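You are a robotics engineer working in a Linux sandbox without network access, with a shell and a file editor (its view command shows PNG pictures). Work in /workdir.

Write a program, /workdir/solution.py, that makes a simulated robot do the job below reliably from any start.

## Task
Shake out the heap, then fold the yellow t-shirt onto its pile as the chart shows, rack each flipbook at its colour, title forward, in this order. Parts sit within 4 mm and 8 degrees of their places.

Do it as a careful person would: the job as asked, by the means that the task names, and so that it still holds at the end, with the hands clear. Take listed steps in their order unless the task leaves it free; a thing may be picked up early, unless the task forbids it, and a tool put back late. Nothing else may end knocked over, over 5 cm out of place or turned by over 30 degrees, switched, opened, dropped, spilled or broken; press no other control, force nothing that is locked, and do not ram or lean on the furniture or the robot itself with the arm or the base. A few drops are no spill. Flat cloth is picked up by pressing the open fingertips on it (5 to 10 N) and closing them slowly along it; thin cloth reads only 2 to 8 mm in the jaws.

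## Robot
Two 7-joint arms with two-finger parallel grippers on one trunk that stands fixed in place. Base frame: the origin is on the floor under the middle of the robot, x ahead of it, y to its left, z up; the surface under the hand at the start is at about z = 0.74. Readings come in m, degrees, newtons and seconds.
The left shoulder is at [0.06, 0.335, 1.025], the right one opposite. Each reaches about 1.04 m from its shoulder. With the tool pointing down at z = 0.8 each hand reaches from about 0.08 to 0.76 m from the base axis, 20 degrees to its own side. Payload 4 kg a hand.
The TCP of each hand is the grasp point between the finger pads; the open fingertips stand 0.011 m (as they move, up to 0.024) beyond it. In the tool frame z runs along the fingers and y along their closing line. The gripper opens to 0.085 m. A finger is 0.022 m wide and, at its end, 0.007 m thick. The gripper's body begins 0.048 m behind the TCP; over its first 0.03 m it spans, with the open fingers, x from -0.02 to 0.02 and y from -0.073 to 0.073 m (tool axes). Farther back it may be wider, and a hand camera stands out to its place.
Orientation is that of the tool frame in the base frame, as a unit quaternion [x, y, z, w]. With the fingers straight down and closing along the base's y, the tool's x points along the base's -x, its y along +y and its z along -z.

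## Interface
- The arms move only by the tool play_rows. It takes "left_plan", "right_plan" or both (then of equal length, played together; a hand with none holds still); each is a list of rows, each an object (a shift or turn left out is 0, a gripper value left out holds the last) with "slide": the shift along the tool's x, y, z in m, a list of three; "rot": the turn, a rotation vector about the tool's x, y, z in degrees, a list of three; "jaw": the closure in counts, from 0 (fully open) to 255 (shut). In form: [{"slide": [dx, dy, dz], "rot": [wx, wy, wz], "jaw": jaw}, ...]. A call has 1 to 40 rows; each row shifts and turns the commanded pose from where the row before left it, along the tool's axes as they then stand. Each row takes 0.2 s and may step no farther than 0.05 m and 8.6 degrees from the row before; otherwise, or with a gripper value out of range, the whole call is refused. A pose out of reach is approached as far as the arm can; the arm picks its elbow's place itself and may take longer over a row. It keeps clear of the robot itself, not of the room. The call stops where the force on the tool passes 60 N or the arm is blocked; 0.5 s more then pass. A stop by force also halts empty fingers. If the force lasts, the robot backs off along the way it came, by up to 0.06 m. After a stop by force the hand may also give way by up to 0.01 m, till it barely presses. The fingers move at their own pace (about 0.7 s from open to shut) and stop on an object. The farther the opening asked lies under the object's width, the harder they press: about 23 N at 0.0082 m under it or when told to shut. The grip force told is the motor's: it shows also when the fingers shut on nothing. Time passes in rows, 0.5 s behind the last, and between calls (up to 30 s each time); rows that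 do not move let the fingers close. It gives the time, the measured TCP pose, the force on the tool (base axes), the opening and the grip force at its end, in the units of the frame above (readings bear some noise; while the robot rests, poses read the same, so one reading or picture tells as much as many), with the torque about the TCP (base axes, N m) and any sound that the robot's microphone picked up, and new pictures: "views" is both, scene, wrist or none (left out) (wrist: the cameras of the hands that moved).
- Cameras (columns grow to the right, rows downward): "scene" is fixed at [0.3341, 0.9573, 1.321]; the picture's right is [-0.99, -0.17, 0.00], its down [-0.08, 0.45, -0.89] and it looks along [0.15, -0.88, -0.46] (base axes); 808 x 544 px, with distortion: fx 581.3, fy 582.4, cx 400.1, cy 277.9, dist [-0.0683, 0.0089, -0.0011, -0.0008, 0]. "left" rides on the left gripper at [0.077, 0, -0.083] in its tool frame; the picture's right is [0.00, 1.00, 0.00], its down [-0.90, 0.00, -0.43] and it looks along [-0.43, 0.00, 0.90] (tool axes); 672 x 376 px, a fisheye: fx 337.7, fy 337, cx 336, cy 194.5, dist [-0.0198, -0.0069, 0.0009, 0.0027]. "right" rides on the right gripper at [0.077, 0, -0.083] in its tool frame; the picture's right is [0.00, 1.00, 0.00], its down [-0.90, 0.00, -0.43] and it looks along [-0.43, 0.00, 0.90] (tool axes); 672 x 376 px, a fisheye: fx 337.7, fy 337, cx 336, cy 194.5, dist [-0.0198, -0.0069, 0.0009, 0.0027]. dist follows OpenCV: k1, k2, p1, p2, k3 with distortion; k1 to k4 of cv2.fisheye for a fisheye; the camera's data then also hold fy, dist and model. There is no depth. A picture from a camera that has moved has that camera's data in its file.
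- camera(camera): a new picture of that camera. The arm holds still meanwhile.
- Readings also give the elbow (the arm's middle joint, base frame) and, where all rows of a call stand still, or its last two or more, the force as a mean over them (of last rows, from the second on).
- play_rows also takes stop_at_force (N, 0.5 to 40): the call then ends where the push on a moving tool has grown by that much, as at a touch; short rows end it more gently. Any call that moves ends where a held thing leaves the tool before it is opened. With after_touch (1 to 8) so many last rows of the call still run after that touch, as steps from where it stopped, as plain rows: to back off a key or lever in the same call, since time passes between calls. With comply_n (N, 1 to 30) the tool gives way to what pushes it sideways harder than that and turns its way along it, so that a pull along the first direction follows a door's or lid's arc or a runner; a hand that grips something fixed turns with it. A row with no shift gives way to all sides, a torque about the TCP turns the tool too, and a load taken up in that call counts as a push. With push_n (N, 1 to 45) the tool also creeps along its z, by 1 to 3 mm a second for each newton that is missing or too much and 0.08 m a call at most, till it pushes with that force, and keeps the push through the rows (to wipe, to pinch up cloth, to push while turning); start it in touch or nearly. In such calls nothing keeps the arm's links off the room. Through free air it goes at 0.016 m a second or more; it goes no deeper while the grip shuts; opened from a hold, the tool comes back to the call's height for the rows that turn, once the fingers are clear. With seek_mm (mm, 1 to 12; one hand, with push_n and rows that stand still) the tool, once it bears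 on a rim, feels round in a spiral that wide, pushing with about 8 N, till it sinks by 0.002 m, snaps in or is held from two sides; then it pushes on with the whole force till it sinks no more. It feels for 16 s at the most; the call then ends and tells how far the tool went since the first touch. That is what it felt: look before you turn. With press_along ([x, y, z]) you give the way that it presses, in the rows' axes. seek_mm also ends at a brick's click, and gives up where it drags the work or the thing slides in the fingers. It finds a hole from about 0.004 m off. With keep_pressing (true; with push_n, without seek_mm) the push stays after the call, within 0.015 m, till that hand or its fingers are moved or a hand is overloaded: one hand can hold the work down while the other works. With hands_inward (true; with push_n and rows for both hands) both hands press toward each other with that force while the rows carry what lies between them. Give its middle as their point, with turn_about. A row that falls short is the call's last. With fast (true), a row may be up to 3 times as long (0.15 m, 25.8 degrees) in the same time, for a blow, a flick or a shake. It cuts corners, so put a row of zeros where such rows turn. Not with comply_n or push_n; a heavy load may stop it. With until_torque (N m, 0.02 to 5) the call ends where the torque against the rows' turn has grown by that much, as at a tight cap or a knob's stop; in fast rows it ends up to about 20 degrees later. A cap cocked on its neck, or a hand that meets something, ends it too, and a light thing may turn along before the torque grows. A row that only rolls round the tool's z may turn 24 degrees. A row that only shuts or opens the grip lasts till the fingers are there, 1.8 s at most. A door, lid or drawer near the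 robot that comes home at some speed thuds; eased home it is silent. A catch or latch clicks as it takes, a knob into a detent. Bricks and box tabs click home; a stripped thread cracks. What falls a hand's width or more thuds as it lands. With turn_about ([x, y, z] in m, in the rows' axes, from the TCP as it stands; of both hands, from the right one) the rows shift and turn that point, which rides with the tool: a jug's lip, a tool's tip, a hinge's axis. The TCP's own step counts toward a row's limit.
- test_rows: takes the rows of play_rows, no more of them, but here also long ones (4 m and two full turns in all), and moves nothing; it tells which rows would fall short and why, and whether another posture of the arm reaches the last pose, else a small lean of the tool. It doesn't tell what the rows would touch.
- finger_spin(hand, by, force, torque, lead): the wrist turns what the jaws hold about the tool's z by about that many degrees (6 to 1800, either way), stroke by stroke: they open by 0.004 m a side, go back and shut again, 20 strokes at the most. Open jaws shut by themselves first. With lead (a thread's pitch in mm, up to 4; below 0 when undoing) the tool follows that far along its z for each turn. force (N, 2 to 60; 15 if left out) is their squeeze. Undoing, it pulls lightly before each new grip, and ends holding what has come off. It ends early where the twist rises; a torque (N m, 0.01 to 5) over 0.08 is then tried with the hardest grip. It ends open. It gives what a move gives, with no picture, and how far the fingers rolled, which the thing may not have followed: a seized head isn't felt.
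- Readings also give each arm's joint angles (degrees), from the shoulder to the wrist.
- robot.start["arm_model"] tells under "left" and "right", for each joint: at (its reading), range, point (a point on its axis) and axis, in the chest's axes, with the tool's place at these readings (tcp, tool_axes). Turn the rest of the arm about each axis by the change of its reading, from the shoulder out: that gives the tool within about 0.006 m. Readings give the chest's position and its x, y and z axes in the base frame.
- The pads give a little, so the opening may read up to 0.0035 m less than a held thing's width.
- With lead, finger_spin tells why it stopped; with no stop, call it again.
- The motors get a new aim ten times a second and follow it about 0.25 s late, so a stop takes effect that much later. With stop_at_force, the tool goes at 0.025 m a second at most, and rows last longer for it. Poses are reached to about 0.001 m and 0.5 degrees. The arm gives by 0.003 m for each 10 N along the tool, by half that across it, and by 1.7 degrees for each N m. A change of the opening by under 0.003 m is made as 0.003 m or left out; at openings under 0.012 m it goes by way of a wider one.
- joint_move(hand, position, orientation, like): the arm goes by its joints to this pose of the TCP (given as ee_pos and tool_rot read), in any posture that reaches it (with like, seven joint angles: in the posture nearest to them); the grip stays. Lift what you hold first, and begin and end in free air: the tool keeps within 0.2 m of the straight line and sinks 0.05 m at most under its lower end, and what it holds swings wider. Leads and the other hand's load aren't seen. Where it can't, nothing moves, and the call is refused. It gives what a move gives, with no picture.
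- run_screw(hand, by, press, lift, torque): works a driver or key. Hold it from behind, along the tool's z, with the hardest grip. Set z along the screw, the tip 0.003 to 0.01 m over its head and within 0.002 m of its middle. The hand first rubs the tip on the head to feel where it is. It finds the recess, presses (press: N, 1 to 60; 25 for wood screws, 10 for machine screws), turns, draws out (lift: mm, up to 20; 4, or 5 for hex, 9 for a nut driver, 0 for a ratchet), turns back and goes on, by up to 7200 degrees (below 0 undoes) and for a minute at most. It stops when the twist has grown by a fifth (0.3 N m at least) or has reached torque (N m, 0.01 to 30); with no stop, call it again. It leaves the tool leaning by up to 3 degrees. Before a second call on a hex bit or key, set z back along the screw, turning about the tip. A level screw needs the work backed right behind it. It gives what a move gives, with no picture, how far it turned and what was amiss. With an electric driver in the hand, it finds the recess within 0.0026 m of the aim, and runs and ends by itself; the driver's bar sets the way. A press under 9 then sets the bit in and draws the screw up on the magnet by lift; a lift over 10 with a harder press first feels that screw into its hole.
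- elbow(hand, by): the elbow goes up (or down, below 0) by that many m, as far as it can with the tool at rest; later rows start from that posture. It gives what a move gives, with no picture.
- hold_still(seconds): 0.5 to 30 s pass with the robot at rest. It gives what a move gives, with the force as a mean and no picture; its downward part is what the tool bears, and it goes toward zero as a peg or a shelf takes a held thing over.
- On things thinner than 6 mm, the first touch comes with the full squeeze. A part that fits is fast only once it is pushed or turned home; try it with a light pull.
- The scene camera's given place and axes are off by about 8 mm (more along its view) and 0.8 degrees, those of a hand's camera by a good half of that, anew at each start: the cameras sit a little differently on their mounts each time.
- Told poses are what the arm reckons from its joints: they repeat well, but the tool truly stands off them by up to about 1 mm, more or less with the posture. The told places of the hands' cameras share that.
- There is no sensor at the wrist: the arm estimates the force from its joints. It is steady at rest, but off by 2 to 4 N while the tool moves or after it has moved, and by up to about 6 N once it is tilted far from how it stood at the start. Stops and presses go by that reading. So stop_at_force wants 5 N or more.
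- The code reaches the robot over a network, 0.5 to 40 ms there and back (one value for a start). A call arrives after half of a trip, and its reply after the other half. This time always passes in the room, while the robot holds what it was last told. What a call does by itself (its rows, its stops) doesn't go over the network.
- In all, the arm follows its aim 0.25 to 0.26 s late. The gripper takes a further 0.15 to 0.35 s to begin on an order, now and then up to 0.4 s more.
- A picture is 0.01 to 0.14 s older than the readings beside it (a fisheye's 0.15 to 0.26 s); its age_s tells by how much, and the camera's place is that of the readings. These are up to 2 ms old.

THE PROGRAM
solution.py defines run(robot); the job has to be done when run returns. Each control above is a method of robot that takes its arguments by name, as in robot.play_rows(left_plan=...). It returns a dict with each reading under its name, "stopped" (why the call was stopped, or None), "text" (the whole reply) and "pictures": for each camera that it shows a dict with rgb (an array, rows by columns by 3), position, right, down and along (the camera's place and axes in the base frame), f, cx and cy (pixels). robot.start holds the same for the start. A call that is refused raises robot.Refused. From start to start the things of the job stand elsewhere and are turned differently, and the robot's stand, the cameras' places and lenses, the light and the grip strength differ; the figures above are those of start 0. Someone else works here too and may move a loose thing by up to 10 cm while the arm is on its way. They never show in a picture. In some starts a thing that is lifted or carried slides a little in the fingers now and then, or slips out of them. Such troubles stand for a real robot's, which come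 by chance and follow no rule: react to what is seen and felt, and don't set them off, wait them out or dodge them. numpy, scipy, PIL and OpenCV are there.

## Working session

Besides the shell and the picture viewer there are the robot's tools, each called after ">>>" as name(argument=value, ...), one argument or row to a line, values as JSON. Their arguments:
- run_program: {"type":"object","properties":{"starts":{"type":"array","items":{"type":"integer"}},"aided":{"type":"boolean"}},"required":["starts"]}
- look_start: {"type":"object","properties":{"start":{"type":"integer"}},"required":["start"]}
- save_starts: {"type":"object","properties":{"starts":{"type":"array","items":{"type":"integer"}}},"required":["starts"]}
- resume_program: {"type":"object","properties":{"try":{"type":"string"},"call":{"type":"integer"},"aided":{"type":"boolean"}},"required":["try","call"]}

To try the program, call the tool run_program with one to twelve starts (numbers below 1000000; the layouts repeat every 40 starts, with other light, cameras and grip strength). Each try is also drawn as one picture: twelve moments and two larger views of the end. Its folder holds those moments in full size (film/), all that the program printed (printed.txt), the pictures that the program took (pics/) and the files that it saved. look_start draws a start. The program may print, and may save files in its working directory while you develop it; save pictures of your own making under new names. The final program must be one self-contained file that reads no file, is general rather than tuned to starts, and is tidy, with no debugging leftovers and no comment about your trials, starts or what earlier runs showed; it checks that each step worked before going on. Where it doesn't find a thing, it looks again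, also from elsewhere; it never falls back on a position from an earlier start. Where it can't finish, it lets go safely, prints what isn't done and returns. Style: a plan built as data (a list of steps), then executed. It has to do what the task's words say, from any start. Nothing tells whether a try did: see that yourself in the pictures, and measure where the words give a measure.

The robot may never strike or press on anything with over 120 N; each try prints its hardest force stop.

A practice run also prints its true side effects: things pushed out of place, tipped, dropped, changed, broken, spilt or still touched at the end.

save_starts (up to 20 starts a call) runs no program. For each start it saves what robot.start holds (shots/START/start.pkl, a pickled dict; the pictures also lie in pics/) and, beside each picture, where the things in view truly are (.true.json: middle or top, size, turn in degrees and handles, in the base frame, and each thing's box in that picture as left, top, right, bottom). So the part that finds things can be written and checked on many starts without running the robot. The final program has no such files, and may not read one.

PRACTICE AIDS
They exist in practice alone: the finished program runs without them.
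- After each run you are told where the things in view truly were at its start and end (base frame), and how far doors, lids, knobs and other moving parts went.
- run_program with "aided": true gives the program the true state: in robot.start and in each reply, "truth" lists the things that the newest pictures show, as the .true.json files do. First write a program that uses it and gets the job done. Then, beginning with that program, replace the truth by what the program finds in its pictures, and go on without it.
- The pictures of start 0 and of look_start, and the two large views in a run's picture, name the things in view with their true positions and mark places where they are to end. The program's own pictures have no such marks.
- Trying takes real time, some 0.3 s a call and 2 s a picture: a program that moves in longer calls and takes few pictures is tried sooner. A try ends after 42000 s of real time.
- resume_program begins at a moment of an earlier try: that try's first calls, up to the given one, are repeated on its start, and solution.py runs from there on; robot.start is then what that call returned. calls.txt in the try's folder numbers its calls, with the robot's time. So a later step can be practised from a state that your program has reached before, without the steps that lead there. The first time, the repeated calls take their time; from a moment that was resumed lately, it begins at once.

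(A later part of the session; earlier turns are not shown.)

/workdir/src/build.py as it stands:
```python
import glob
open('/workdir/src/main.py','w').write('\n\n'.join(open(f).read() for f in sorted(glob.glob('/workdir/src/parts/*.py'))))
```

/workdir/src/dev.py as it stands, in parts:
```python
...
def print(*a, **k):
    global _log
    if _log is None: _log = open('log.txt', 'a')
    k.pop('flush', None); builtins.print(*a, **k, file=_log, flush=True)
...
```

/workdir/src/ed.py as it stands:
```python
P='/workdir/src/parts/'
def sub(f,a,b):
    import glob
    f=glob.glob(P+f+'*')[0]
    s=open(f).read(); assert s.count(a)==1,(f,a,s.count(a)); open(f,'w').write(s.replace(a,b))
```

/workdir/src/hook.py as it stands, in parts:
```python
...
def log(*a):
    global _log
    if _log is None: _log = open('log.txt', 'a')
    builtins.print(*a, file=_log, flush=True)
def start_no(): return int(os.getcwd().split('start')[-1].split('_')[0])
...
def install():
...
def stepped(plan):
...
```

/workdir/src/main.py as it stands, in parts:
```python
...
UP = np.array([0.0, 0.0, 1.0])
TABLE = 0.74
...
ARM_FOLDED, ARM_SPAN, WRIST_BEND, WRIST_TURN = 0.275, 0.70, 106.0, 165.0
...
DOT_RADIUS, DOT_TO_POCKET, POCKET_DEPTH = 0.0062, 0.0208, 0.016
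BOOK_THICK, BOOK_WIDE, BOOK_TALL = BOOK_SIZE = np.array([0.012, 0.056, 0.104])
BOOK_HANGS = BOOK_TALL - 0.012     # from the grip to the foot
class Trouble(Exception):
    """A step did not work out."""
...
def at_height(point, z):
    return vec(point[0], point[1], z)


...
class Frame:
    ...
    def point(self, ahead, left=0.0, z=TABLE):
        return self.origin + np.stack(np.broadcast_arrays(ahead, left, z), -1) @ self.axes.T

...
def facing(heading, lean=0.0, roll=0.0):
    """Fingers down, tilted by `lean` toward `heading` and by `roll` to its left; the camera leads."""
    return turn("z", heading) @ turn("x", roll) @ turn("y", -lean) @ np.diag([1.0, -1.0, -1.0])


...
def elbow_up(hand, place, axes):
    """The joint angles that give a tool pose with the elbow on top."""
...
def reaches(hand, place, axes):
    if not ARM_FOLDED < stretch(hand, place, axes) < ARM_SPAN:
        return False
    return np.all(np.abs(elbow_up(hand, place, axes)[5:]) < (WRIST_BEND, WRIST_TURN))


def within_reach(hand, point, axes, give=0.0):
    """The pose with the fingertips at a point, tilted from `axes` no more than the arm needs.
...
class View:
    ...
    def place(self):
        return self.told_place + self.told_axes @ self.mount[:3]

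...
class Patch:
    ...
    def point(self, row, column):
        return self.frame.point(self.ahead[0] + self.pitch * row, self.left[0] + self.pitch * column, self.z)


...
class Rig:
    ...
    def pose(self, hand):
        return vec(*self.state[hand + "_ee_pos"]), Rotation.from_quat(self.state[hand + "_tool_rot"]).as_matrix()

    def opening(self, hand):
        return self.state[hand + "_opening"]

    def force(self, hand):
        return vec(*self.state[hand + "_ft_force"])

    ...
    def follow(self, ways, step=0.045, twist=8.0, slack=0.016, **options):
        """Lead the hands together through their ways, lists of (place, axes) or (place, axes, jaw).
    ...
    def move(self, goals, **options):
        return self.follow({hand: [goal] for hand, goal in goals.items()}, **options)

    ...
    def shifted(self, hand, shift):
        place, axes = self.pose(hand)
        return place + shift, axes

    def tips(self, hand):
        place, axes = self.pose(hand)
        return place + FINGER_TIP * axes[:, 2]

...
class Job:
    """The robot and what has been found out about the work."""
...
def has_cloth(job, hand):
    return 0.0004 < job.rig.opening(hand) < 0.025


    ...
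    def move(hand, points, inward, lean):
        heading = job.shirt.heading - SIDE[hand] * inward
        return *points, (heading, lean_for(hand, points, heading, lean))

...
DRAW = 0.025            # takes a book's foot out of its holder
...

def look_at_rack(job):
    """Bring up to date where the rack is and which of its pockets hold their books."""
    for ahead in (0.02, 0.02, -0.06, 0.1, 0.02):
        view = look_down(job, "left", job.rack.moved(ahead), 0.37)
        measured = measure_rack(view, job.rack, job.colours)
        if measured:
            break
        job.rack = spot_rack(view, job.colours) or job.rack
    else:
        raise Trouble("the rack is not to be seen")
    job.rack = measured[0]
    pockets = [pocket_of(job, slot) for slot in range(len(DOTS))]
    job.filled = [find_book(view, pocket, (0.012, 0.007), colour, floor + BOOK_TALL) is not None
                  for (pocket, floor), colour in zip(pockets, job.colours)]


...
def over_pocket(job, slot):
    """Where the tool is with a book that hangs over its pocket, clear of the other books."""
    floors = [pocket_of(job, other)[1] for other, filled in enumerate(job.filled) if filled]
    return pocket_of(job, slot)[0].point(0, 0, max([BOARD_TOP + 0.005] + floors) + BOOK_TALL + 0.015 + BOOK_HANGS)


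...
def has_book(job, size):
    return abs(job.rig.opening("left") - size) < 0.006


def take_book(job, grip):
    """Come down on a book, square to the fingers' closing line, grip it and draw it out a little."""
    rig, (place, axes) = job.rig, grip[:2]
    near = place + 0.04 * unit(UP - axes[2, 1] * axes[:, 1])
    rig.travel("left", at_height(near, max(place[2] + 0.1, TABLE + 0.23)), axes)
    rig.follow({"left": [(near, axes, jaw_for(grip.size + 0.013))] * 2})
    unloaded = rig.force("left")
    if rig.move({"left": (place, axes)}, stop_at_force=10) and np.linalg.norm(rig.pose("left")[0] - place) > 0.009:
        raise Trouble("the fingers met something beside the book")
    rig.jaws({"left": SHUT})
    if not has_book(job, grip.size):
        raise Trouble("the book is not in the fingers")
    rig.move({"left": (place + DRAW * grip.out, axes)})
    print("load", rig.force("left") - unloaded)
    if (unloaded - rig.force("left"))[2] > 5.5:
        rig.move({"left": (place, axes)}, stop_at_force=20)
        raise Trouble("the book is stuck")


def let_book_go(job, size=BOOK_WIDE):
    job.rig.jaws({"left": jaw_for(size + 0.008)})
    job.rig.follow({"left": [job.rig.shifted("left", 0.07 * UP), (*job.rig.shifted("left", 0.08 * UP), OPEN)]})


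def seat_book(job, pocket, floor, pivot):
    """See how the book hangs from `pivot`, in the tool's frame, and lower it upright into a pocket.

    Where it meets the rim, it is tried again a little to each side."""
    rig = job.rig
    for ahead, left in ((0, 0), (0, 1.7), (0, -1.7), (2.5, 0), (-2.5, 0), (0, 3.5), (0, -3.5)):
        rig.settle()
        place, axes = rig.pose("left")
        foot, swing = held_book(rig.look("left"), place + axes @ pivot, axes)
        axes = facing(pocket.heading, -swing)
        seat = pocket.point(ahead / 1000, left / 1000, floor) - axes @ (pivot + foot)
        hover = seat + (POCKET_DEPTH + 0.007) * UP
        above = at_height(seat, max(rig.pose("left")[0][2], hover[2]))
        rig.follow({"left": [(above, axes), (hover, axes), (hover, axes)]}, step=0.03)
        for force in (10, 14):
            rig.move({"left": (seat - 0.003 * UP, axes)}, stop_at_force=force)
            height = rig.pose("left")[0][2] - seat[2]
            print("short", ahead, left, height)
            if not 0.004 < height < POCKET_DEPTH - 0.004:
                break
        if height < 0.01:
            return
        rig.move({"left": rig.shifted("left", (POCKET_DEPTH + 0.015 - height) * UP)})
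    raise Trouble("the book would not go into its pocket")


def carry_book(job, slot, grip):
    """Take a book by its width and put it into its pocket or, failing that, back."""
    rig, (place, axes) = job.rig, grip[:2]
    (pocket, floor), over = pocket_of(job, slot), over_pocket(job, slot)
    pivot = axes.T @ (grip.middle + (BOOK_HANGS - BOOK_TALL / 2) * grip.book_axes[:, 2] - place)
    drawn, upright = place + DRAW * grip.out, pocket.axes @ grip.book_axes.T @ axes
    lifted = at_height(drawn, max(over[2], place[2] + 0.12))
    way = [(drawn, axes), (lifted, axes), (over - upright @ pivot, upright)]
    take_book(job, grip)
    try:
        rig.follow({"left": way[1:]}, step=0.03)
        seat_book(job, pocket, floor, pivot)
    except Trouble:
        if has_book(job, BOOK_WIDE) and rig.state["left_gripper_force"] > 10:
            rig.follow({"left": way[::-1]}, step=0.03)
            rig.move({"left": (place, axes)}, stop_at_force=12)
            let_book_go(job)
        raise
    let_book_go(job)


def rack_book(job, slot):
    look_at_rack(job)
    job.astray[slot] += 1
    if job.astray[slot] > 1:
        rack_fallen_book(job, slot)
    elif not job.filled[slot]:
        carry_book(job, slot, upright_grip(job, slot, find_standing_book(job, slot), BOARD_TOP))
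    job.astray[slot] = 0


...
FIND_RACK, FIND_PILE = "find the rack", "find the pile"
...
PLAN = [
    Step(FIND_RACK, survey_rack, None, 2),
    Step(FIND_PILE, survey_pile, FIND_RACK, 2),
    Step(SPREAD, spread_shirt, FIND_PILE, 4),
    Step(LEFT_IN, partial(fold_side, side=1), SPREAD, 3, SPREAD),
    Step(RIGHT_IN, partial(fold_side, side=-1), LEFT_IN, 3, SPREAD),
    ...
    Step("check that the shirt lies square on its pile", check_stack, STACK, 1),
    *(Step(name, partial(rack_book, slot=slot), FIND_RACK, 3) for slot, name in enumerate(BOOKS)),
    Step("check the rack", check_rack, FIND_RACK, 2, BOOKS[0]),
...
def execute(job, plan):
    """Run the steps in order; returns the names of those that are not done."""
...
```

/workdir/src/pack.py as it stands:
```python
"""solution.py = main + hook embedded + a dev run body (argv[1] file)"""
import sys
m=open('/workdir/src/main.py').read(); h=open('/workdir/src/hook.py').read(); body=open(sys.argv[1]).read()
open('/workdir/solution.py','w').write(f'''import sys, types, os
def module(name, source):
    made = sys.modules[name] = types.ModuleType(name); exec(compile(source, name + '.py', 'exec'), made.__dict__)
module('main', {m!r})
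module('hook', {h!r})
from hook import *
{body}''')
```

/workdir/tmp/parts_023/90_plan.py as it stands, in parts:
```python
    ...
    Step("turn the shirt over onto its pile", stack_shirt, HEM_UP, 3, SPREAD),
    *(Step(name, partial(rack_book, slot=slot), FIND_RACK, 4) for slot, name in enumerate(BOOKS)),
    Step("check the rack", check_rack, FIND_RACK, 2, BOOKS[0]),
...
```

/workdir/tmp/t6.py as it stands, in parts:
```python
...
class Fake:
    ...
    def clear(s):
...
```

```bash
cd /workdir && cat src/parts/60_survey.py src/parts/62_cloth.py
```

```text
# ---------------------------------------------------------------- survey

# Camera places, from what they look at: ahead, left, height, and the tool's heading.
CALIBRATION_STATIONS = ((0, 0.11, 0.28, -70), (0.03, 0.06, 0.25, -30), (0, 0, 0.32, 0),
                        (0.06, -0.05, 0.25, 30), (0, -0.11, 0.28, 70))
SEARCH_STATIONS = np.array([(-0.11, 0.1, 0.27, -20), (0.12, 0.1, 0.27, -20), (0.12, -0.1, 0.27, 20),
                            (-0.11, -0.1, 0.27, 20)])


class Job:
    """The robot and what has been found out about the work."""

    def __init__(self, robot):
        self.rig = Rig(robot)
        self.rack = self.colours = self.pile = None
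        self.work = None        # frame of the free table, where the collar is to lie
        self.shirt = None       # frame of the spread shirt, from its collar toward its hem
        self.last_seen = None   # where to look for the shirt first
        self.spread = None      # its shape as it lay spread
        self.holding = set()    # the hands that have cloth in them
        self.filled = []        # for each pocket, whether it was seen to hold its book
        self.astray = Counter()     # for each pocket, how often in a row its book failed to get there
        self.random = np.random.default_rng(0)


def nearer_hand(point):
    return min(HANDS, key=lambda hand: np.linalg.norm(point - SHOULDER[hand]))


def look_down(job, hand, frame, height):
    target = frame.point(0.0)
    job.rig.travel(hand, *sight(hand, target + height * UP, target, frame.heading))
    job.rig.settle()
    return job.rig.look(hand)


def views_round(job, hand, target, stations=CALIBRATION_STATIONS):
    """Pictures of a spot from several sides."""
    views = []
    for ahead, left, height, heading in stations:
        job.rig.travel(hand, *sight(hand, target + vec(ahead, left, height), target, heading), slack=0.1)
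        job.rig.settle()
        views.append(job.rig.look(hand))
    return views


def overviews(job, hand):
    """Pictures from high above one place after another on a hand's side of the table."""
    for ahead, aside in ((0.53, 0.31), (0.5, 0.6), (0.5, 0.02), (0.75, 0.3), (0.36, 0.3)):
        yield look_down(job, hand, Frame(vec(ahead, SIDE[hand] * aside)), 0.52)


def survey_rack(job):
    for view in overviews(job, "left"):
        rough = spot_rack(view)
        if rough:
            job.work = rough.moved(-0.236, -0.35)
            park(job, "right")
            near = look_down(job, "left", rough.moved(-0.03), 0.34)
            rough = spot_rack(near)
        if rough:
            views = [view, near] + views_round(job, "left", rough.point(-0.05, 0, TABLE + 0.05))
            measured = measure_rack(near, calibrate_by_dots(views, calibrate_by_dots(views, rough)))
            if measured:
                job.rack, job.colours = measured
                return
    raise Trouble("the rack is not to be seen")


def look_at_pile(job, around, z):
    view = look_down(job, "right", around.moved(-0.025), 0.4)
    shapes = yellow_shapes([view], Patch(around, 0.17, 0.16, z, 0.001))
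    return min(shapes, key=lambda shape: np.linalg.norm(around.local(shape.centre)), default=None)


def measure_pile(job, pile):
    """The exact frame of the pile that lies about here, or None."""
    for _ in range(3):
        shape = look_at_pile(job, pile, PILE_TOP - 0.012)
        if shape is None:
            return None
        (pile, length, width), before = box_of(shape, 0.0), pile
        if np.linalg.norm(pile.origin - before.origin) < 0.006:
            break
    print("pile", pile.origin, pile.heading, length, width)
    return pile if abs(length - FOLDED_LONG) < 0.04 and abs(width - 2 * FOLDED_HALF) < 0.04 else None


def survey_pile(job):
    park(job, "left")
    for view in overviews(job, "right"):
        shapes = yellow_shapes([view], Patch(Frame(view.place), 0.4, 0.65, PILE_TOP - 0.015, 0.002))
        rough = max(shapes, key=on_grey, default=None)
        if rough is None or on_grey(rough) < 0.4:
            continue
        calibrate_by_features([view] + views_round(job, "right", rough.centre + vec(0.04, 0, 0)))
        print("right mount", job.rig.mounts["right"])
        job.pile = measure_pile(job, Frame(rough.centre))
        if job.pile:
            job.last_seen = next((other.centre for other in shapes if other is not rough), job.pile.point(0.3))
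            job.work = work_frame(job)
            return
    raise Trouble("the pile is not to be seen")


def work_frame(job):
    """The free table between pile and rack: midway, but with room for a hand beside the books."""
    gap = -job.rack.local(job.pile.origin)[1]
    return job.rack.moved(-0.236, -np.clip(gap / 2 - 0.005, 0.328, 0.36))


def park(job, hand):
    """Take a hand out to its own side of the work, unless it is there already."""
    place = job.rig.pose(hand)[0]
    if SIDE[hand] * job.work.local(place)[1] < 0.3 or place[2] < TABLE + 0.2:
        spot = job.work.point(0.22, SIDE[hand] * 0.38, TABLE + 0.3)
        job.rig.travel(hand, *within_reach(hand, spot, facing(0, 15), give=0.2))


def hide_furniture(job, view):
    view.hide(job.pile, 0.13, 0.108, PILE_TOP)
    view.hide(job.rack.moved(-0.076), 0.165, 0.08, BOARD_TOP + BOOK_TALL)
    return view


def observe(job, focus, offsets=(0.0,), height=0.5, z=TABLE + 0.008):
    """The shirt's shape from above `focus`, or None; several sideways offsets see round the fingers."""
    eye = nearer_hand(focus)
    park(job, OTHER[eye])
    views = []
    for left in offsets:
        views.append(hide_furniture(job, look_down(job, eye, Frame(focus).moved(-0.02, left), height)))
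    shapes = yellow_shapes(views, Patch(Frame(focus), 0.36, 0.42, z, 0.002))
    return shapes[0] if shapes else None


def find_shirt(job):
    """The shirt's shape, wherever it lies."""
    foci = [job.last_seen] + [job.work.point(*spot) for spot in ((0.2, 0), (0.45, -0.35), (0.45, 0.1), (0.2, 0.45))]
    for focus in foci:
        for _ in range(3):
            shape = observe(job, focus, (0.11, -0.11), z=TABLE + 0.004)
            if shape is None:
                break
            job.last_seen = shape.centre
            if np.linalg.norm((shape.centre - focus)[:2]) < 0.11:
                return shape
            focus = shape.centre
    raise Trouble("the shirt is not to be seen")
# ---------------------------------------------------------------- handling cloth

HOVER = 0.15
PINCH_JAW = 175


def has_cloth(job, hand):
    return 0.0004 < job.rig.opening(hand) < 0.025


def check_hold(job):
    for hand in job.holding:
        if not has_cloth(job, hand):
            raise Trouble(f"the {hand} hand lost the shirt")


def press_and_pinch(job, hand, point, axes, jaw):
    """Press the open fingertips on the cloth, shut them, and shut them home just above the table."""
    rig = job.rig
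    rig.follow({hand: [(*tips_at(point, axes, clear), jaw) for clear in (0.03, 0.004)]})
    rig.call("play_rows", **{hand + "_plan": [{"jaw": jaw}] * 2 + [{"jaw": SHUT}]}, push_n=7,
             press_along=(axes.T @ -UP).tolist())
    rig.aims.pop(hand, None)
    rig.move({hand: rig.shifted(hand, 0.02 * UP)})
    rig.jaws({hand: SHUT})


def pinch(job, grips, jaw=PINCH_JAW, clear=None):
    """Pinch the cloth up at {hand: (point, axes)}: by feel, or with the fingertips `clear` of the table."""
    rig = job.rig
    hovers = {hand: within_reach(hand, point + HOVER * UP, axes, give=0.06) for hand, (point, axes) in grips.items()}
    for hand in sorted(HANDS, key=lambda hand: abs(job.work.local(rig.pose(hand)[0])[1])):
        if hand in grips:
            rig.travel(hand, *hovers[hand])
        elif hand not in job.holding:
            park(job, hand)
    if clear is not None:
        rig.follow({hand: [(*tips_at(point, axes, above), jaw) for above in (0.05, clear + 0.01, clear)]
                    for hand, (point, axes) in grips.items()})
        rig.jaws({hand: SHUT for hand in grips})
    for hand, (point, axes) in grips.items():
        for width in (min(jaw, 150), 120):
            if clear is None and width > 120 or not has_cloth(job, hand):
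                press_and_pinch(job, hand, point, axes, width)
        if not has_cloth(job, hand):
            raise Missed(f"the {hand} hand got no cloth")
        job.holding.add(hand)


def carry(job, ways, quick=False):
    """Lead the holding hands along their ways and check that the cloth came along."""
    if quick:
        job.rig.dash(ways)
    else:
        job.rig.follow(ways, twist=8.4)
    check_hold(job)


def release(job, away=None, jaw=165, hands=None):
    """Open the holding hands and draw them up, each first a little along its own way `away`."""
    rig, hands = job.rig, hands or sorted(job.holding)
    job.holding -= set(hands)
    rig.jaws({hand: jaw for hand in hands})
    ways = {}
    for hand in hands:
        aside = away[hand] if away else np.zeros(3)
        rise = max(0.03, TABLE + HOVER + 0.02 - rig.tips(hand)[2])
        top = within_reach(hand, rig.tips(hand) + aside + rise * UP, rig.pose(hand)[1], give=0.1)
        ways[hand] = [rig.shifted(hand, aside + 0.02 * UP), top, (*top, OPEN)]
    rig.follow(ways, step=0.07, twist=16.0, slack=0.03, fast=True)


def abreast(job, stations, toe=0.0):
    """Ways for both hands side by side in the work frame, through (ahead, half their distance, height, lean)."""
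    return {hand: [within_reach(hand, job.work.point(ahead, SIDE[hand] * half, TABLE + height),
                                facing(job.work.heading - SIDE[hand] * toe, lean))
                   for ahead, half, height, lean in stations] for hand in HANDS}


def shake(job, stroke, times):
    """Jerk what the hands hold up and down."""
    ways = {}
    for hand in job.holding:
        high = within_reach(hand, job.rig.tips(hand) + stroke * UP, job.rig.pose(hand)[1], give=0.06)
        ways[hand] = ([high] * 2 + [job.rig.pose(hand)] * 2) * times
    carry(job, ways, quick=True)


def grip_toward(hand, point, inward, lean=12):
    """A grip whose fingers lean into the cloth as far as the arm's own direction allows."""
    heading = bearing(hand, point)
    heading += np.clip(wrap(heading_of(inward) - heading), -20, 20) * (abs(wrap(heading_of(inward) - heading)) < 90)
    return point, facing(heading, lean_for(hand, [point], heading, lean))


def let_go(job):
    """After a trouble: lay down what cloth is held, open the hands and lift them clear."""
    rig = job.rig
    try:
        held = [hand for hand in job.holding if has_cloth(job, hand)]
        if held and max(rig.tips(hand)[2] for hand in held) > TABLE + 0.13:
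            middle = np.mean([rig.tips(hand) for hand in job.holding], 0)
            spots = (job.work.point(0.36, 0, max(middle[2], TABLE + 0.3)), job.work.point(0.1, 0, TABLE + 0.07))
            rig.follow({hand: [within_reach(hand, spot + 0.7 * (rig.tips(hand) - middle), facing(0, 20), give=0.1)
                               for spot in spots] for hand in job.holding}, slack=0.05)
            job.last_seen = job.work.point(0.22)
    except Trouble as trouble:
        print(f"The shirt could not be laid down gently: {trouble}")
    job.holding = set()
    for hand in HANDS:
        try:
            if rig.tips(hand)[2] < TABLE + HOVER + 0.03:
                rig.jaws({hand: jaw_for(rig.opening(hand) + 0.012)})
                top = within_reach(hand, at_height(rig.tips(hand), TABLE + 0.2), rig.pose(hand)[1], give=0.1)
                rig.move({hand: top}, slack=0.05)
            rig.jaws({hand: OPEN})
        except Trouble as trouble:
            print(f"The {hand} hand could not be drawn back: {trouble}")
```

```bash
cd /workdir && grep -n -B12 -A22 'REFUSED' runs/033_start209/log.txt | grep -v TRUTH | cut -c1-330 | head -70; grep -c REFUSED runs/033_start*/log.txt runs/031_start*/log.txt | grep -v ':0'
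```

```text
726-       l [0.3935 0.2452 0.9699] F [0.8, 0.8, 0.4] op 0.0852 0.1 q [21, 5, 7, 118, 1, 50, -14]
727-347 play_rows  follow<take_book<put_book<rack_by_grip<<genexpr> t 624.0 real 2  
728-       l [0.3923 0.2456 0.8232] F [0.8, 1.1, 1.7] op 0.0699 0.1 q [15, 23, 0, 131, 3, 18, -16]
729-348 play_rows  follow<move<take_book<put_book<rack_by_grip t 626.1 real 2  
730-       l [0.3939 0.2453 0.7836] F [0.8, 1.3, -0.5] op 0.0699 0.1 q [17, 30, 2, 133, 3, 9, -18]
731-349 play_rows  jaws<take_book<put_book<rack_by_grip<<genexpr> t 627.7 real 2  
732-       l [0.3939 0.2453 0.7833] F [0.7, 1.2, -0.1] op 0.0561 30.4 q [17, 30, 2, 133, 3, 9, -18]
733-350 play_rows  follow<move<take_book<put_book<rack_by_grip t 628.4 real 1  
734-       l [0.3927 0.2446 0.8085] F [-0.1, 0.6, -0.8] op 0.0561 29.7 q [16, 25, 1, 132, 3, 15, -17]
735-load [-0.9 -0.5 -2.5]
736-351 play_rows  follow<move<put_book<rack_by_grip<<genexpr> t 630.5 real 3  
737-       l [0.3926 0.2446 1.0106] F [0.4, 0.4, -0.6] op 0.0561 29.3 q [15, 2, 0, 112, 1, 58, -15]
738:   REFUSED joint_move travel<put_book<rack_by_grip<<genexpr><rack_fallen_book joint_move was refused: it found no way there; nothing moved
739-352 play_rows  follow<move<travel<put_book<rack_by_grip t 634.6 real 6  
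740-       l [ 0.4532 -0.0364  1.0083] F [2.5, 0.6, -0.5] op 0.0561 29.8 q [68, 52, -11, 120, 107, 102, -169]
741-353 play_rows  follow<put_book<rack_by_grip<<genexpr><rack_fallen_book t 635.8 real 2  {'left hand out of reach, approached as far as the arm can': 'row 3 (row 3: joint 6, 7 at its end (1 is at the shoulder); short by 0.008 m and 0.0 degrees)'}
742-       l [ 0.454  -0.0375  0.895 ] F [2.6, 0.1, -0.2] op 0.0561 29.4 q [60, 73, -22, 114, 114, 118, -176]
743-Trouble at 'rack the book of pocket 6': the left hand fell short of its place
744-354 play_rows  jaws<let_go<execute<run t 636.9 real 1  
745-       l [ 0.4541 -0.0373  0.8948] F [2.2, 0.5, 0.7] op 0.0684 0.0 q [60, 73, -22, 114, 114, 117, -176]
746-355 play_rows  follow<move<let_go<execute<run t 637.8 real 1  
747-       l [ 0.4535 -0.0375  0.9518] F [3.0, 2.6, 0.6] op 0.0684 0.0 q [62, 56, -21, 120, 109, 102, -160]
748-356 play_rows  jaws<let_go<execute<run t 638.9 real 1  
749-       l [ 0.4536 -0.0375  0.952 ] F [2.7, 2.9, 0.1] op 0.0852 0.0 q [62, 56, -21, 120, 109, 102, -160]
750-357 play_rows  jaws<let_go<execute<run t 639.6 real 1  
751-       r [ 0.3424 -0.5489  1.0317] F [0.7, -3.8, 0.1] op 0.0852 0.1 q [-50, -4, 5, 119, -25, 51, 65]
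752-STEP rack the book of pocket 6 357
753-358 joint_move  travel<look_down<look_at_rack<rack_book<execute t 646.5 real 6  
754-       l [0.4556 0.2036 1.0025] F [2.7, 1.1, 0.4] op 0.0852 0.1 q [21, 3, -5, 118, 18, 37, -38]
755-359 hold_still  settle<look_down<look_at_rack<rack_book<execute t 647.5 real 1  
756-360 camera left look<look_down<look_at_rack<rack_book<execute t 647.5 real 1  
758-361 joint_move  travel<look_down<other_books<rack_fallen_book<rack_book t 649.9 real 2  
759-       l [0.2851 0.2052 1.0019] F [1.1, 0.9, 0.8] op 0.0852 0.1 q [52, -17, 0, 135, 26, 49, -67]
760-362 hold_still  settle<look_down<other_books<rack_fallen_book<rack_book t 650.9 real 1  
runs/033_start209/log.txt:1
runs/031_start164/log.txt:4
runs/031_start167/log.txt:4
runs/031_start61/log.txt:3
```

```bash
cd /workdir && cd src && python3 - <<'E'
from ed import sub
sub('70','BOOK_TALL + 0.015 + BOOK_HANGS)','BOOK_TALL + 0.035 + BOOK_HANGS)')
sub('70','[2] > 5.5:','[2] > 6.5:')
sub('70','''        hover = seat + (POCKET_DEPTH + 0.007) * UP
        above = at_height(seat, max(rig.pose("left")[0][2], hover[2]))
        rig.follow({"left": [(above, axes), (hover, axes), (hover, axes)]}, step=0.03)
''','''        rig.follow({"left": [(at_height(seat, max(place[2], seat[2] + POCKET_DEPTH + 0.007)), axes)] * 2}, step=0.03)
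''')
sub('70','rig.shifted("left", (POCKET_DEPTH + 0.015 - height) * UP)','rig.shifted("left", max(POCKET_DEPTH + 0.015 - height, 0.015) * UP)')
sub('70','''    drawn, upright = place + DRAW * grip.out, pocket.axes @ grip.book_axes.T @ axes
    lifted = at_height(drawn, max(over[2], place[2] + 0.12))
    way = [(drawn, axes), (lifted, axes), (over - upright @ pivot, upright)]
    take_book(job, grip)
    try:
        rig.follow({"left": way[1:]}, step=0.03)
        seat_book(job, pocket, floor, pivot)
    except Trouble:
        if has_book(job, BOOK_WIDE) and rig.state["left_gripper_force"] > 10:
            rig.follow({"left": way[::-1]}, step=0.03)
            rig.move({"left": (place, axes)}, stop_at_force=12)
            let_book_go(job)
        raise
    let_book_go(job)
''','''    upright = pocket.axes @ grip.book_axes.T @ axes
    way = [(at_height(place + DRAW * grip.out, max(over[2], place[2] + 0.14)), axes), (over - upright @ pivot, upright)]
    take_book(job, grip)
    try:
        rig.follow({"left": way}, step=0.03)
        seat_book(job, pocket, floor, pivot)
    except Trouble:
        if rig.grips("left"):
            rig.follow({"left": way[::-1]}, step=0.03)
        raise
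    let_book_go(job)
''')
sub('70','''    job.astray[slot] = 0
''','''    look_at_rack(job)
    if not job.filled[slot]:
        raise Trouble("the book is not in its pocket")
    job.astray[slot] = 0
''')
sub('30','''    def force(self, hand):''','''    def grips(self, hand):
        """Whether the fingers press on something thicker than cloth."""
        return self.opening(hand) > 0.008 and self.state[hand + "_gripper_force"] > 10

    def force(self, hand):''')
sub('62','''def let_go(job):
    """After a trouble: lay down what cloth is held, open the hands and lift them clear."""
    rig = job.rig
    try:
        held = [hand for hand in job.holding if has_cloth(job, hand)]
        if held and max(rig.tips(hand)[2] for hand in held) > TABLE + 0.13:
            middle = np.mean([rig.tips(hand) for hand in job.holding], 0)
            spots = (job.work.point(0.36, 0, max(middle[2], TABLE + 0.3)), job.work.point(0.1, 0, TABLE + 0.07))
            rig.follow({hand: [within_reach(hand, spot + 0.7 * (rig.tips(hand) - middle), facing(0, 20), give=0.1)
                               for spot in spots] for hand in job.holding}, slack=0.05)
            job.last_seen = job.work.point(0.22)
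    except Trouble as trouble:
        print(f"The shirt could not be laid down gently: {trouble}")
''','''def lay_down(job):
    """Bring what the hands hold down: the shirt onto the free table, a book onto what is under it."""
    rig = job.rig
    held = [hand for hand in job.holding if has_cloth(job, hand)]
    if held and max(rig.tips(hand)[2] for hand in held) > TABLE + 0.13:
        middle = np.mean([rig.tips(hand) for hand in job.holding], 0)
        spots = (job.work.point(0.36, 0, max(middle[2], TABLE + 0.3)), job.work.point(0.1, 0, TABLE + 0.07))
        rig.follow({hand: [within_reach(hand, spot + 0.7 * (rig.tips(hand) - middle), facing(0, 20), give=0.1)
                           for spot in spots] for hand in job.holding}, slack=0.05)
        job.last_seen = job.work.point(0.22)
    elif not held and rig.grips("left"):
        rig.move({"left": rig.shifted("left", (TABLE + 0.005 - rig.tips("left")[2]) * UP)}, stop_at_force=8)


def let_go(job):
    """After a trouble: put down what is held, open the hands and lift them clear."""
    rig = job.rig
    try:
        lay_down(job)
    except Trouble as trouble:
        print(f"What was held could not be put down gently: {trouble}")
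''')
sub('90','partial(rack_book, slot=slot), FIND_RACK, 3)','partial(rack_book, slot=slot), FIND_RACK, 4)')
sub('10','''    return np.all(np.abs(elbow_up(hand, place, axes)[5:]) < (WRIST_BEND, WRIST_TURN))''','''    bend, spin = elbow_up(hand, place, axes)[5:]
    return -WRIST_BEND / 2 < bend < WRIST_BEND and abs(spin) < WRIST_TURN''')
E
python3 build.py && cd .. && cat tmp/t38.py && timeout 550 python3 tmp/t38.py 031 2>&1 | tail -50 | cut -c1-200
```

```text
"""offline: refit + plan for the first fit of each slot in run 031/029"""
import sys,glob,pickle,os,time
sys.path.insert(0,'/workdir/src')
import numpy as np, main
from hook import *
main.print=lambda *a:None
from multiprocessing import Pool
def num(p): return int(os.path.basename(p)[3:].split('_')[0].split('.')[0])
def cases(run):
    out=[]
    for d in sorted(glob.glob(f'runs/{run}_start*')):
        seen=set()
        for f in sorted(glob.glob(d+'/fit*_8.pkl'),key=num):
            slot=pickle.load(open(f,'rb'))[3]
            if slot not in seen and num(f)<300: seen.add(slot); out.append(f)
    return out
def one(f):
    t=time.time()
    vs,rack,colours,slot,T,around=pickle.load(open(f,'rb')); views=[]
    for d in vs: v=main.View.__new__(main.View); v.__dict__.update(d); views.append(v)
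    j=[p for p in sorted(glob.glob(os.path.dirname(f)+'/job*.pkl'),key=num) if num(p)<num(f)][-1]
    filled=pickle.load(open(j,'rb'))['filled']
    J=type("J",(),dict(rack=rack,colours=colours,filled=filled,random=np.random.default_rng(1)))
    books=[(Frame(t_['centre'],t_['yaw']+90),t_['centre'][2]+0.052) for t_ in T if t_['tilt']<8]
    s0,m0,a0=fit_book(J,slot,[],views[:4],rack.point(-0.05,-0.03),0.25)
    sc,mid,ax=fit_book(J,slot,[],views,m0,0.06)
    tt=min(T,key=lambda t:np.linalg.norm(np.array(t['centre'])-mid))
    books=[b for b in books if np.linalg.norm((b[0].origin-mid)[:2])>0.012]
    t1=time.time()
    opts=sorted(free_grips(J,books,mid,ax),key=lambda o:o[0]); res='NONE'
    for c,direct,g in opts:
        d='%.0f f %s off %s'%(1000*g.size,np.round(g.axes[:,2],1),np.round(1000*ax.T@(g.place-mid)))
        if direct and reaches('left',over_pocket(J,slot),rack.axes@ax.T@g.axes): res='direct '+d; break
        st=place_to_rest(J,books,g,UPRIGHT)
        if st: res='stand '+d+' h %.0f'%st[0].heading; break
    else:
        for (c,direct,g),k in itertools.product(opts,range(4)):
            st=(LYING[k]@ax.T@g.axes)[2,2]<-0.35 and place_to_rest(J,books,g,LYING[k])
            if st:
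                res='aside %d %.0f off %s h %.0f'%(k,1000*g.size,np.round(1000*ax.T@(g.place-mid)),st[0].heading)
                ax2=st[0].axes@LYING[k]; m2=st[0].point(0,0,TABLE+np.abs(LYING[k][2])@BOOK_SIZE/2)
                res+=' then '+str(any(place_to_rest(J,books,o[2],UPRIGHT) for o in sorted(free_grips(J,books,m2,ax2),key=lambda o:o[0]))); break
    return '%s s%d sc %.1f err %s tilt %.0f/%.0f n %d %s (%.0f+%.0fs)'%(f.split('start')[1][:11],slot,1e4*sc,np.round(1000*(mid-tt['centre'])),np.degrees(np.arccos(ax[2,2])),tt['tilt'],len(opts),res,t1-t,time.time()-t1)
if __name__=='__main__':
    with Pool(2) as p:
        for r in p.imap(one,cases(sys.argv[1])): print(r)
105/fit067_ s0 sc 13.2 err [-1.  1.  2.] tilt 89/90 n 18 stand 12 f [-0.   0.7 -0.8] off [ 0. -0. 40.] h 0 (19+1s)
105/fit174_ s3 sc 26.7 err [-1. -1. -2.] tilt 34/34 n 19 direct 56 f [ 0.4 -0.1 -0.9] off [ 3.  0. 58.] (18+4s)
107/fit106_ s2 sc 22.3 err [-0. -1. -2.] tilt 72/74 n 4 stand 56 f [ 0.1 -0.  -1. ] off [ 3.  0. 41.] h 45 (22+1s)
107/fit213_ s5 sc 24.8 err [-1. -1. -0.] tilt 91/90 n 6 stand 56 f [ 0.2 -0.  -1. ] off [18. -0. 43.] h 75 (16+1s)
109/fit084_ s1 sc 5.2 err [-0. -1.  3.] tilt 108/107 n 17 stand 12 f [-0.1 -0.8 -0.6] off [-0. -0. 40.] h -45 (19+1s)
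109/fit197_ s4 sc 6.5 err [-3.  1. -0.] tilt 87/90 n 6 stand 56 f [ 0.2 -0.  -1. ] off [-15.   0.  23.] h 30 (17+0s)
110/fit101_ s2 sc 13.4 err [ 0.  1. -0.] tilt 123/124 n 7 aside 0 56 off [-9.  0. 33.] h 0 then True (17+3s)
110/fit281_ s5 sc 45.1 err [ 0.  1. -1.] tilt 90/90 n 6 stand 56 f [ 0.2 -0.  -1. ] off [18. -0. 43.] h 60 (19+0s)
116/fit101_ s2 sc 0.3 err [ -48. -266.   23.] tilt 32/105 n 28 direct 56 f [ 0.1  0.3 -1. ] off [-0.  0. 40.] (21+3s)
116/fit281_ s5 sc 16.8 err [ 1.  0. -6.] tilt 18/20 n 38 direct 56 f [ 0.4  0.  -0.9] off [ 7. -0. 41.] (21+2s)
161/fit101_ s2 sc 40.7 err [ 0. -1. -2.] tilt 90/90 n 1 aside 1 56 off [ 18.  -0. -12.] h 0 then True (18+1s)
161/fit281_ s5 sc 27.5 err [ 1. -0.  0.] tilt 90/90 n 0 NONE (22+1s)
163/fit084_ s1 sc 15.4 err [-1. -1.  0.] tilt 65/66 n 0 NONE (24+1s)
163/fit264_ s4 sc 9.3 err [ 1. -3.  0.] tilt 100/102 n 0 NONE (20+1s)
164/fit269_ s5 sc 30.3 err [ 1. -0.  0.] tilt 90/90 n 9 stand 56 f [ 0. -0. -1.] off [15.  0. 41.] h 75 (23+1s)
166/fit084_ s1 sc 12.1 err [ 2.  0. -2.] tilt 0/0 n 34 direct 56 f [ 0.1 -0.  -1. ] off [-3.  0. 58.] (20+3s)
166/fit176_ s4 sc 4.7 err [ 299. -333.  -42.] tilt 61/0 n 1 stand 56 f [ 0.8  0.1 -0.6] off [-0. -0. 10.] h 45 (21+5s)
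167/fit101_ s2 sc -0.0 err [-180.  248.   19.] tilt 31/0 n 19 direct 56 f [-0.5  0.3 -0.8] off [ 0. -0. 40.] (21+4s)
167/fit279_ s5 sc 14.4 err [-3.  1. -3.] tilt 21/21 n 36 direct 56 f [ 0.5  0.1 -0.9] off [-2. -0. 52.] (24+2s)
168/fit067_ s0 sc 42.1 err [ 1.  1. -0.] tilt 66/67 n 5 stand 56 f [ 0. -0. -1.] off [-0.  0. 40.] h 30 (24+1s)
168/fit174_ s3 sc 33.5 err [ 1.  1. -2.] tilt 89/90 n 8 stand 56 f [ 0. -0. -1.] off [18.  0. 41.] h -135 (21+1s)
61/fit083_8 s1 sc 38.7 err [-1.  3. -1.] tilt 39/39 n 12 stand 56 f [ 0.1  0.2 -1. ] off [-0. -0. 40.] h 0 (23+5s)
61/fit190_8 s4 sc 9.4 err [-2.  4.  1.] tilt 90/90 n 3 stand 56 f [-0.1  0.3 -0.9] off [-20.  -0.  34.] h 16 (22+1s)
61/fit266_8 s5 sc 12.6 err [-6.  3. -0.] tilt 79/81 n 3 stand 56 f [ 0. -0. -1.] off [-7.  0. 37.] h 1 (21+1s)
```

```bash
cd /workdir && cat > tmp/body_books.py <<'E'
def run(robot):
    if '/runs/' not in os.getcwd(): return main.run(robot)
    install(); job = Job(robot); rig = job.rig; s = start_no()
    try: log('UNDONE', execute(job, stepped([st for st in PLAN if 'rack' in st.name])))
    except Exception: log(traceback.format_exc())
E
python3 src/pack.py tmp/body_books.py
```

```text
(no output)
```

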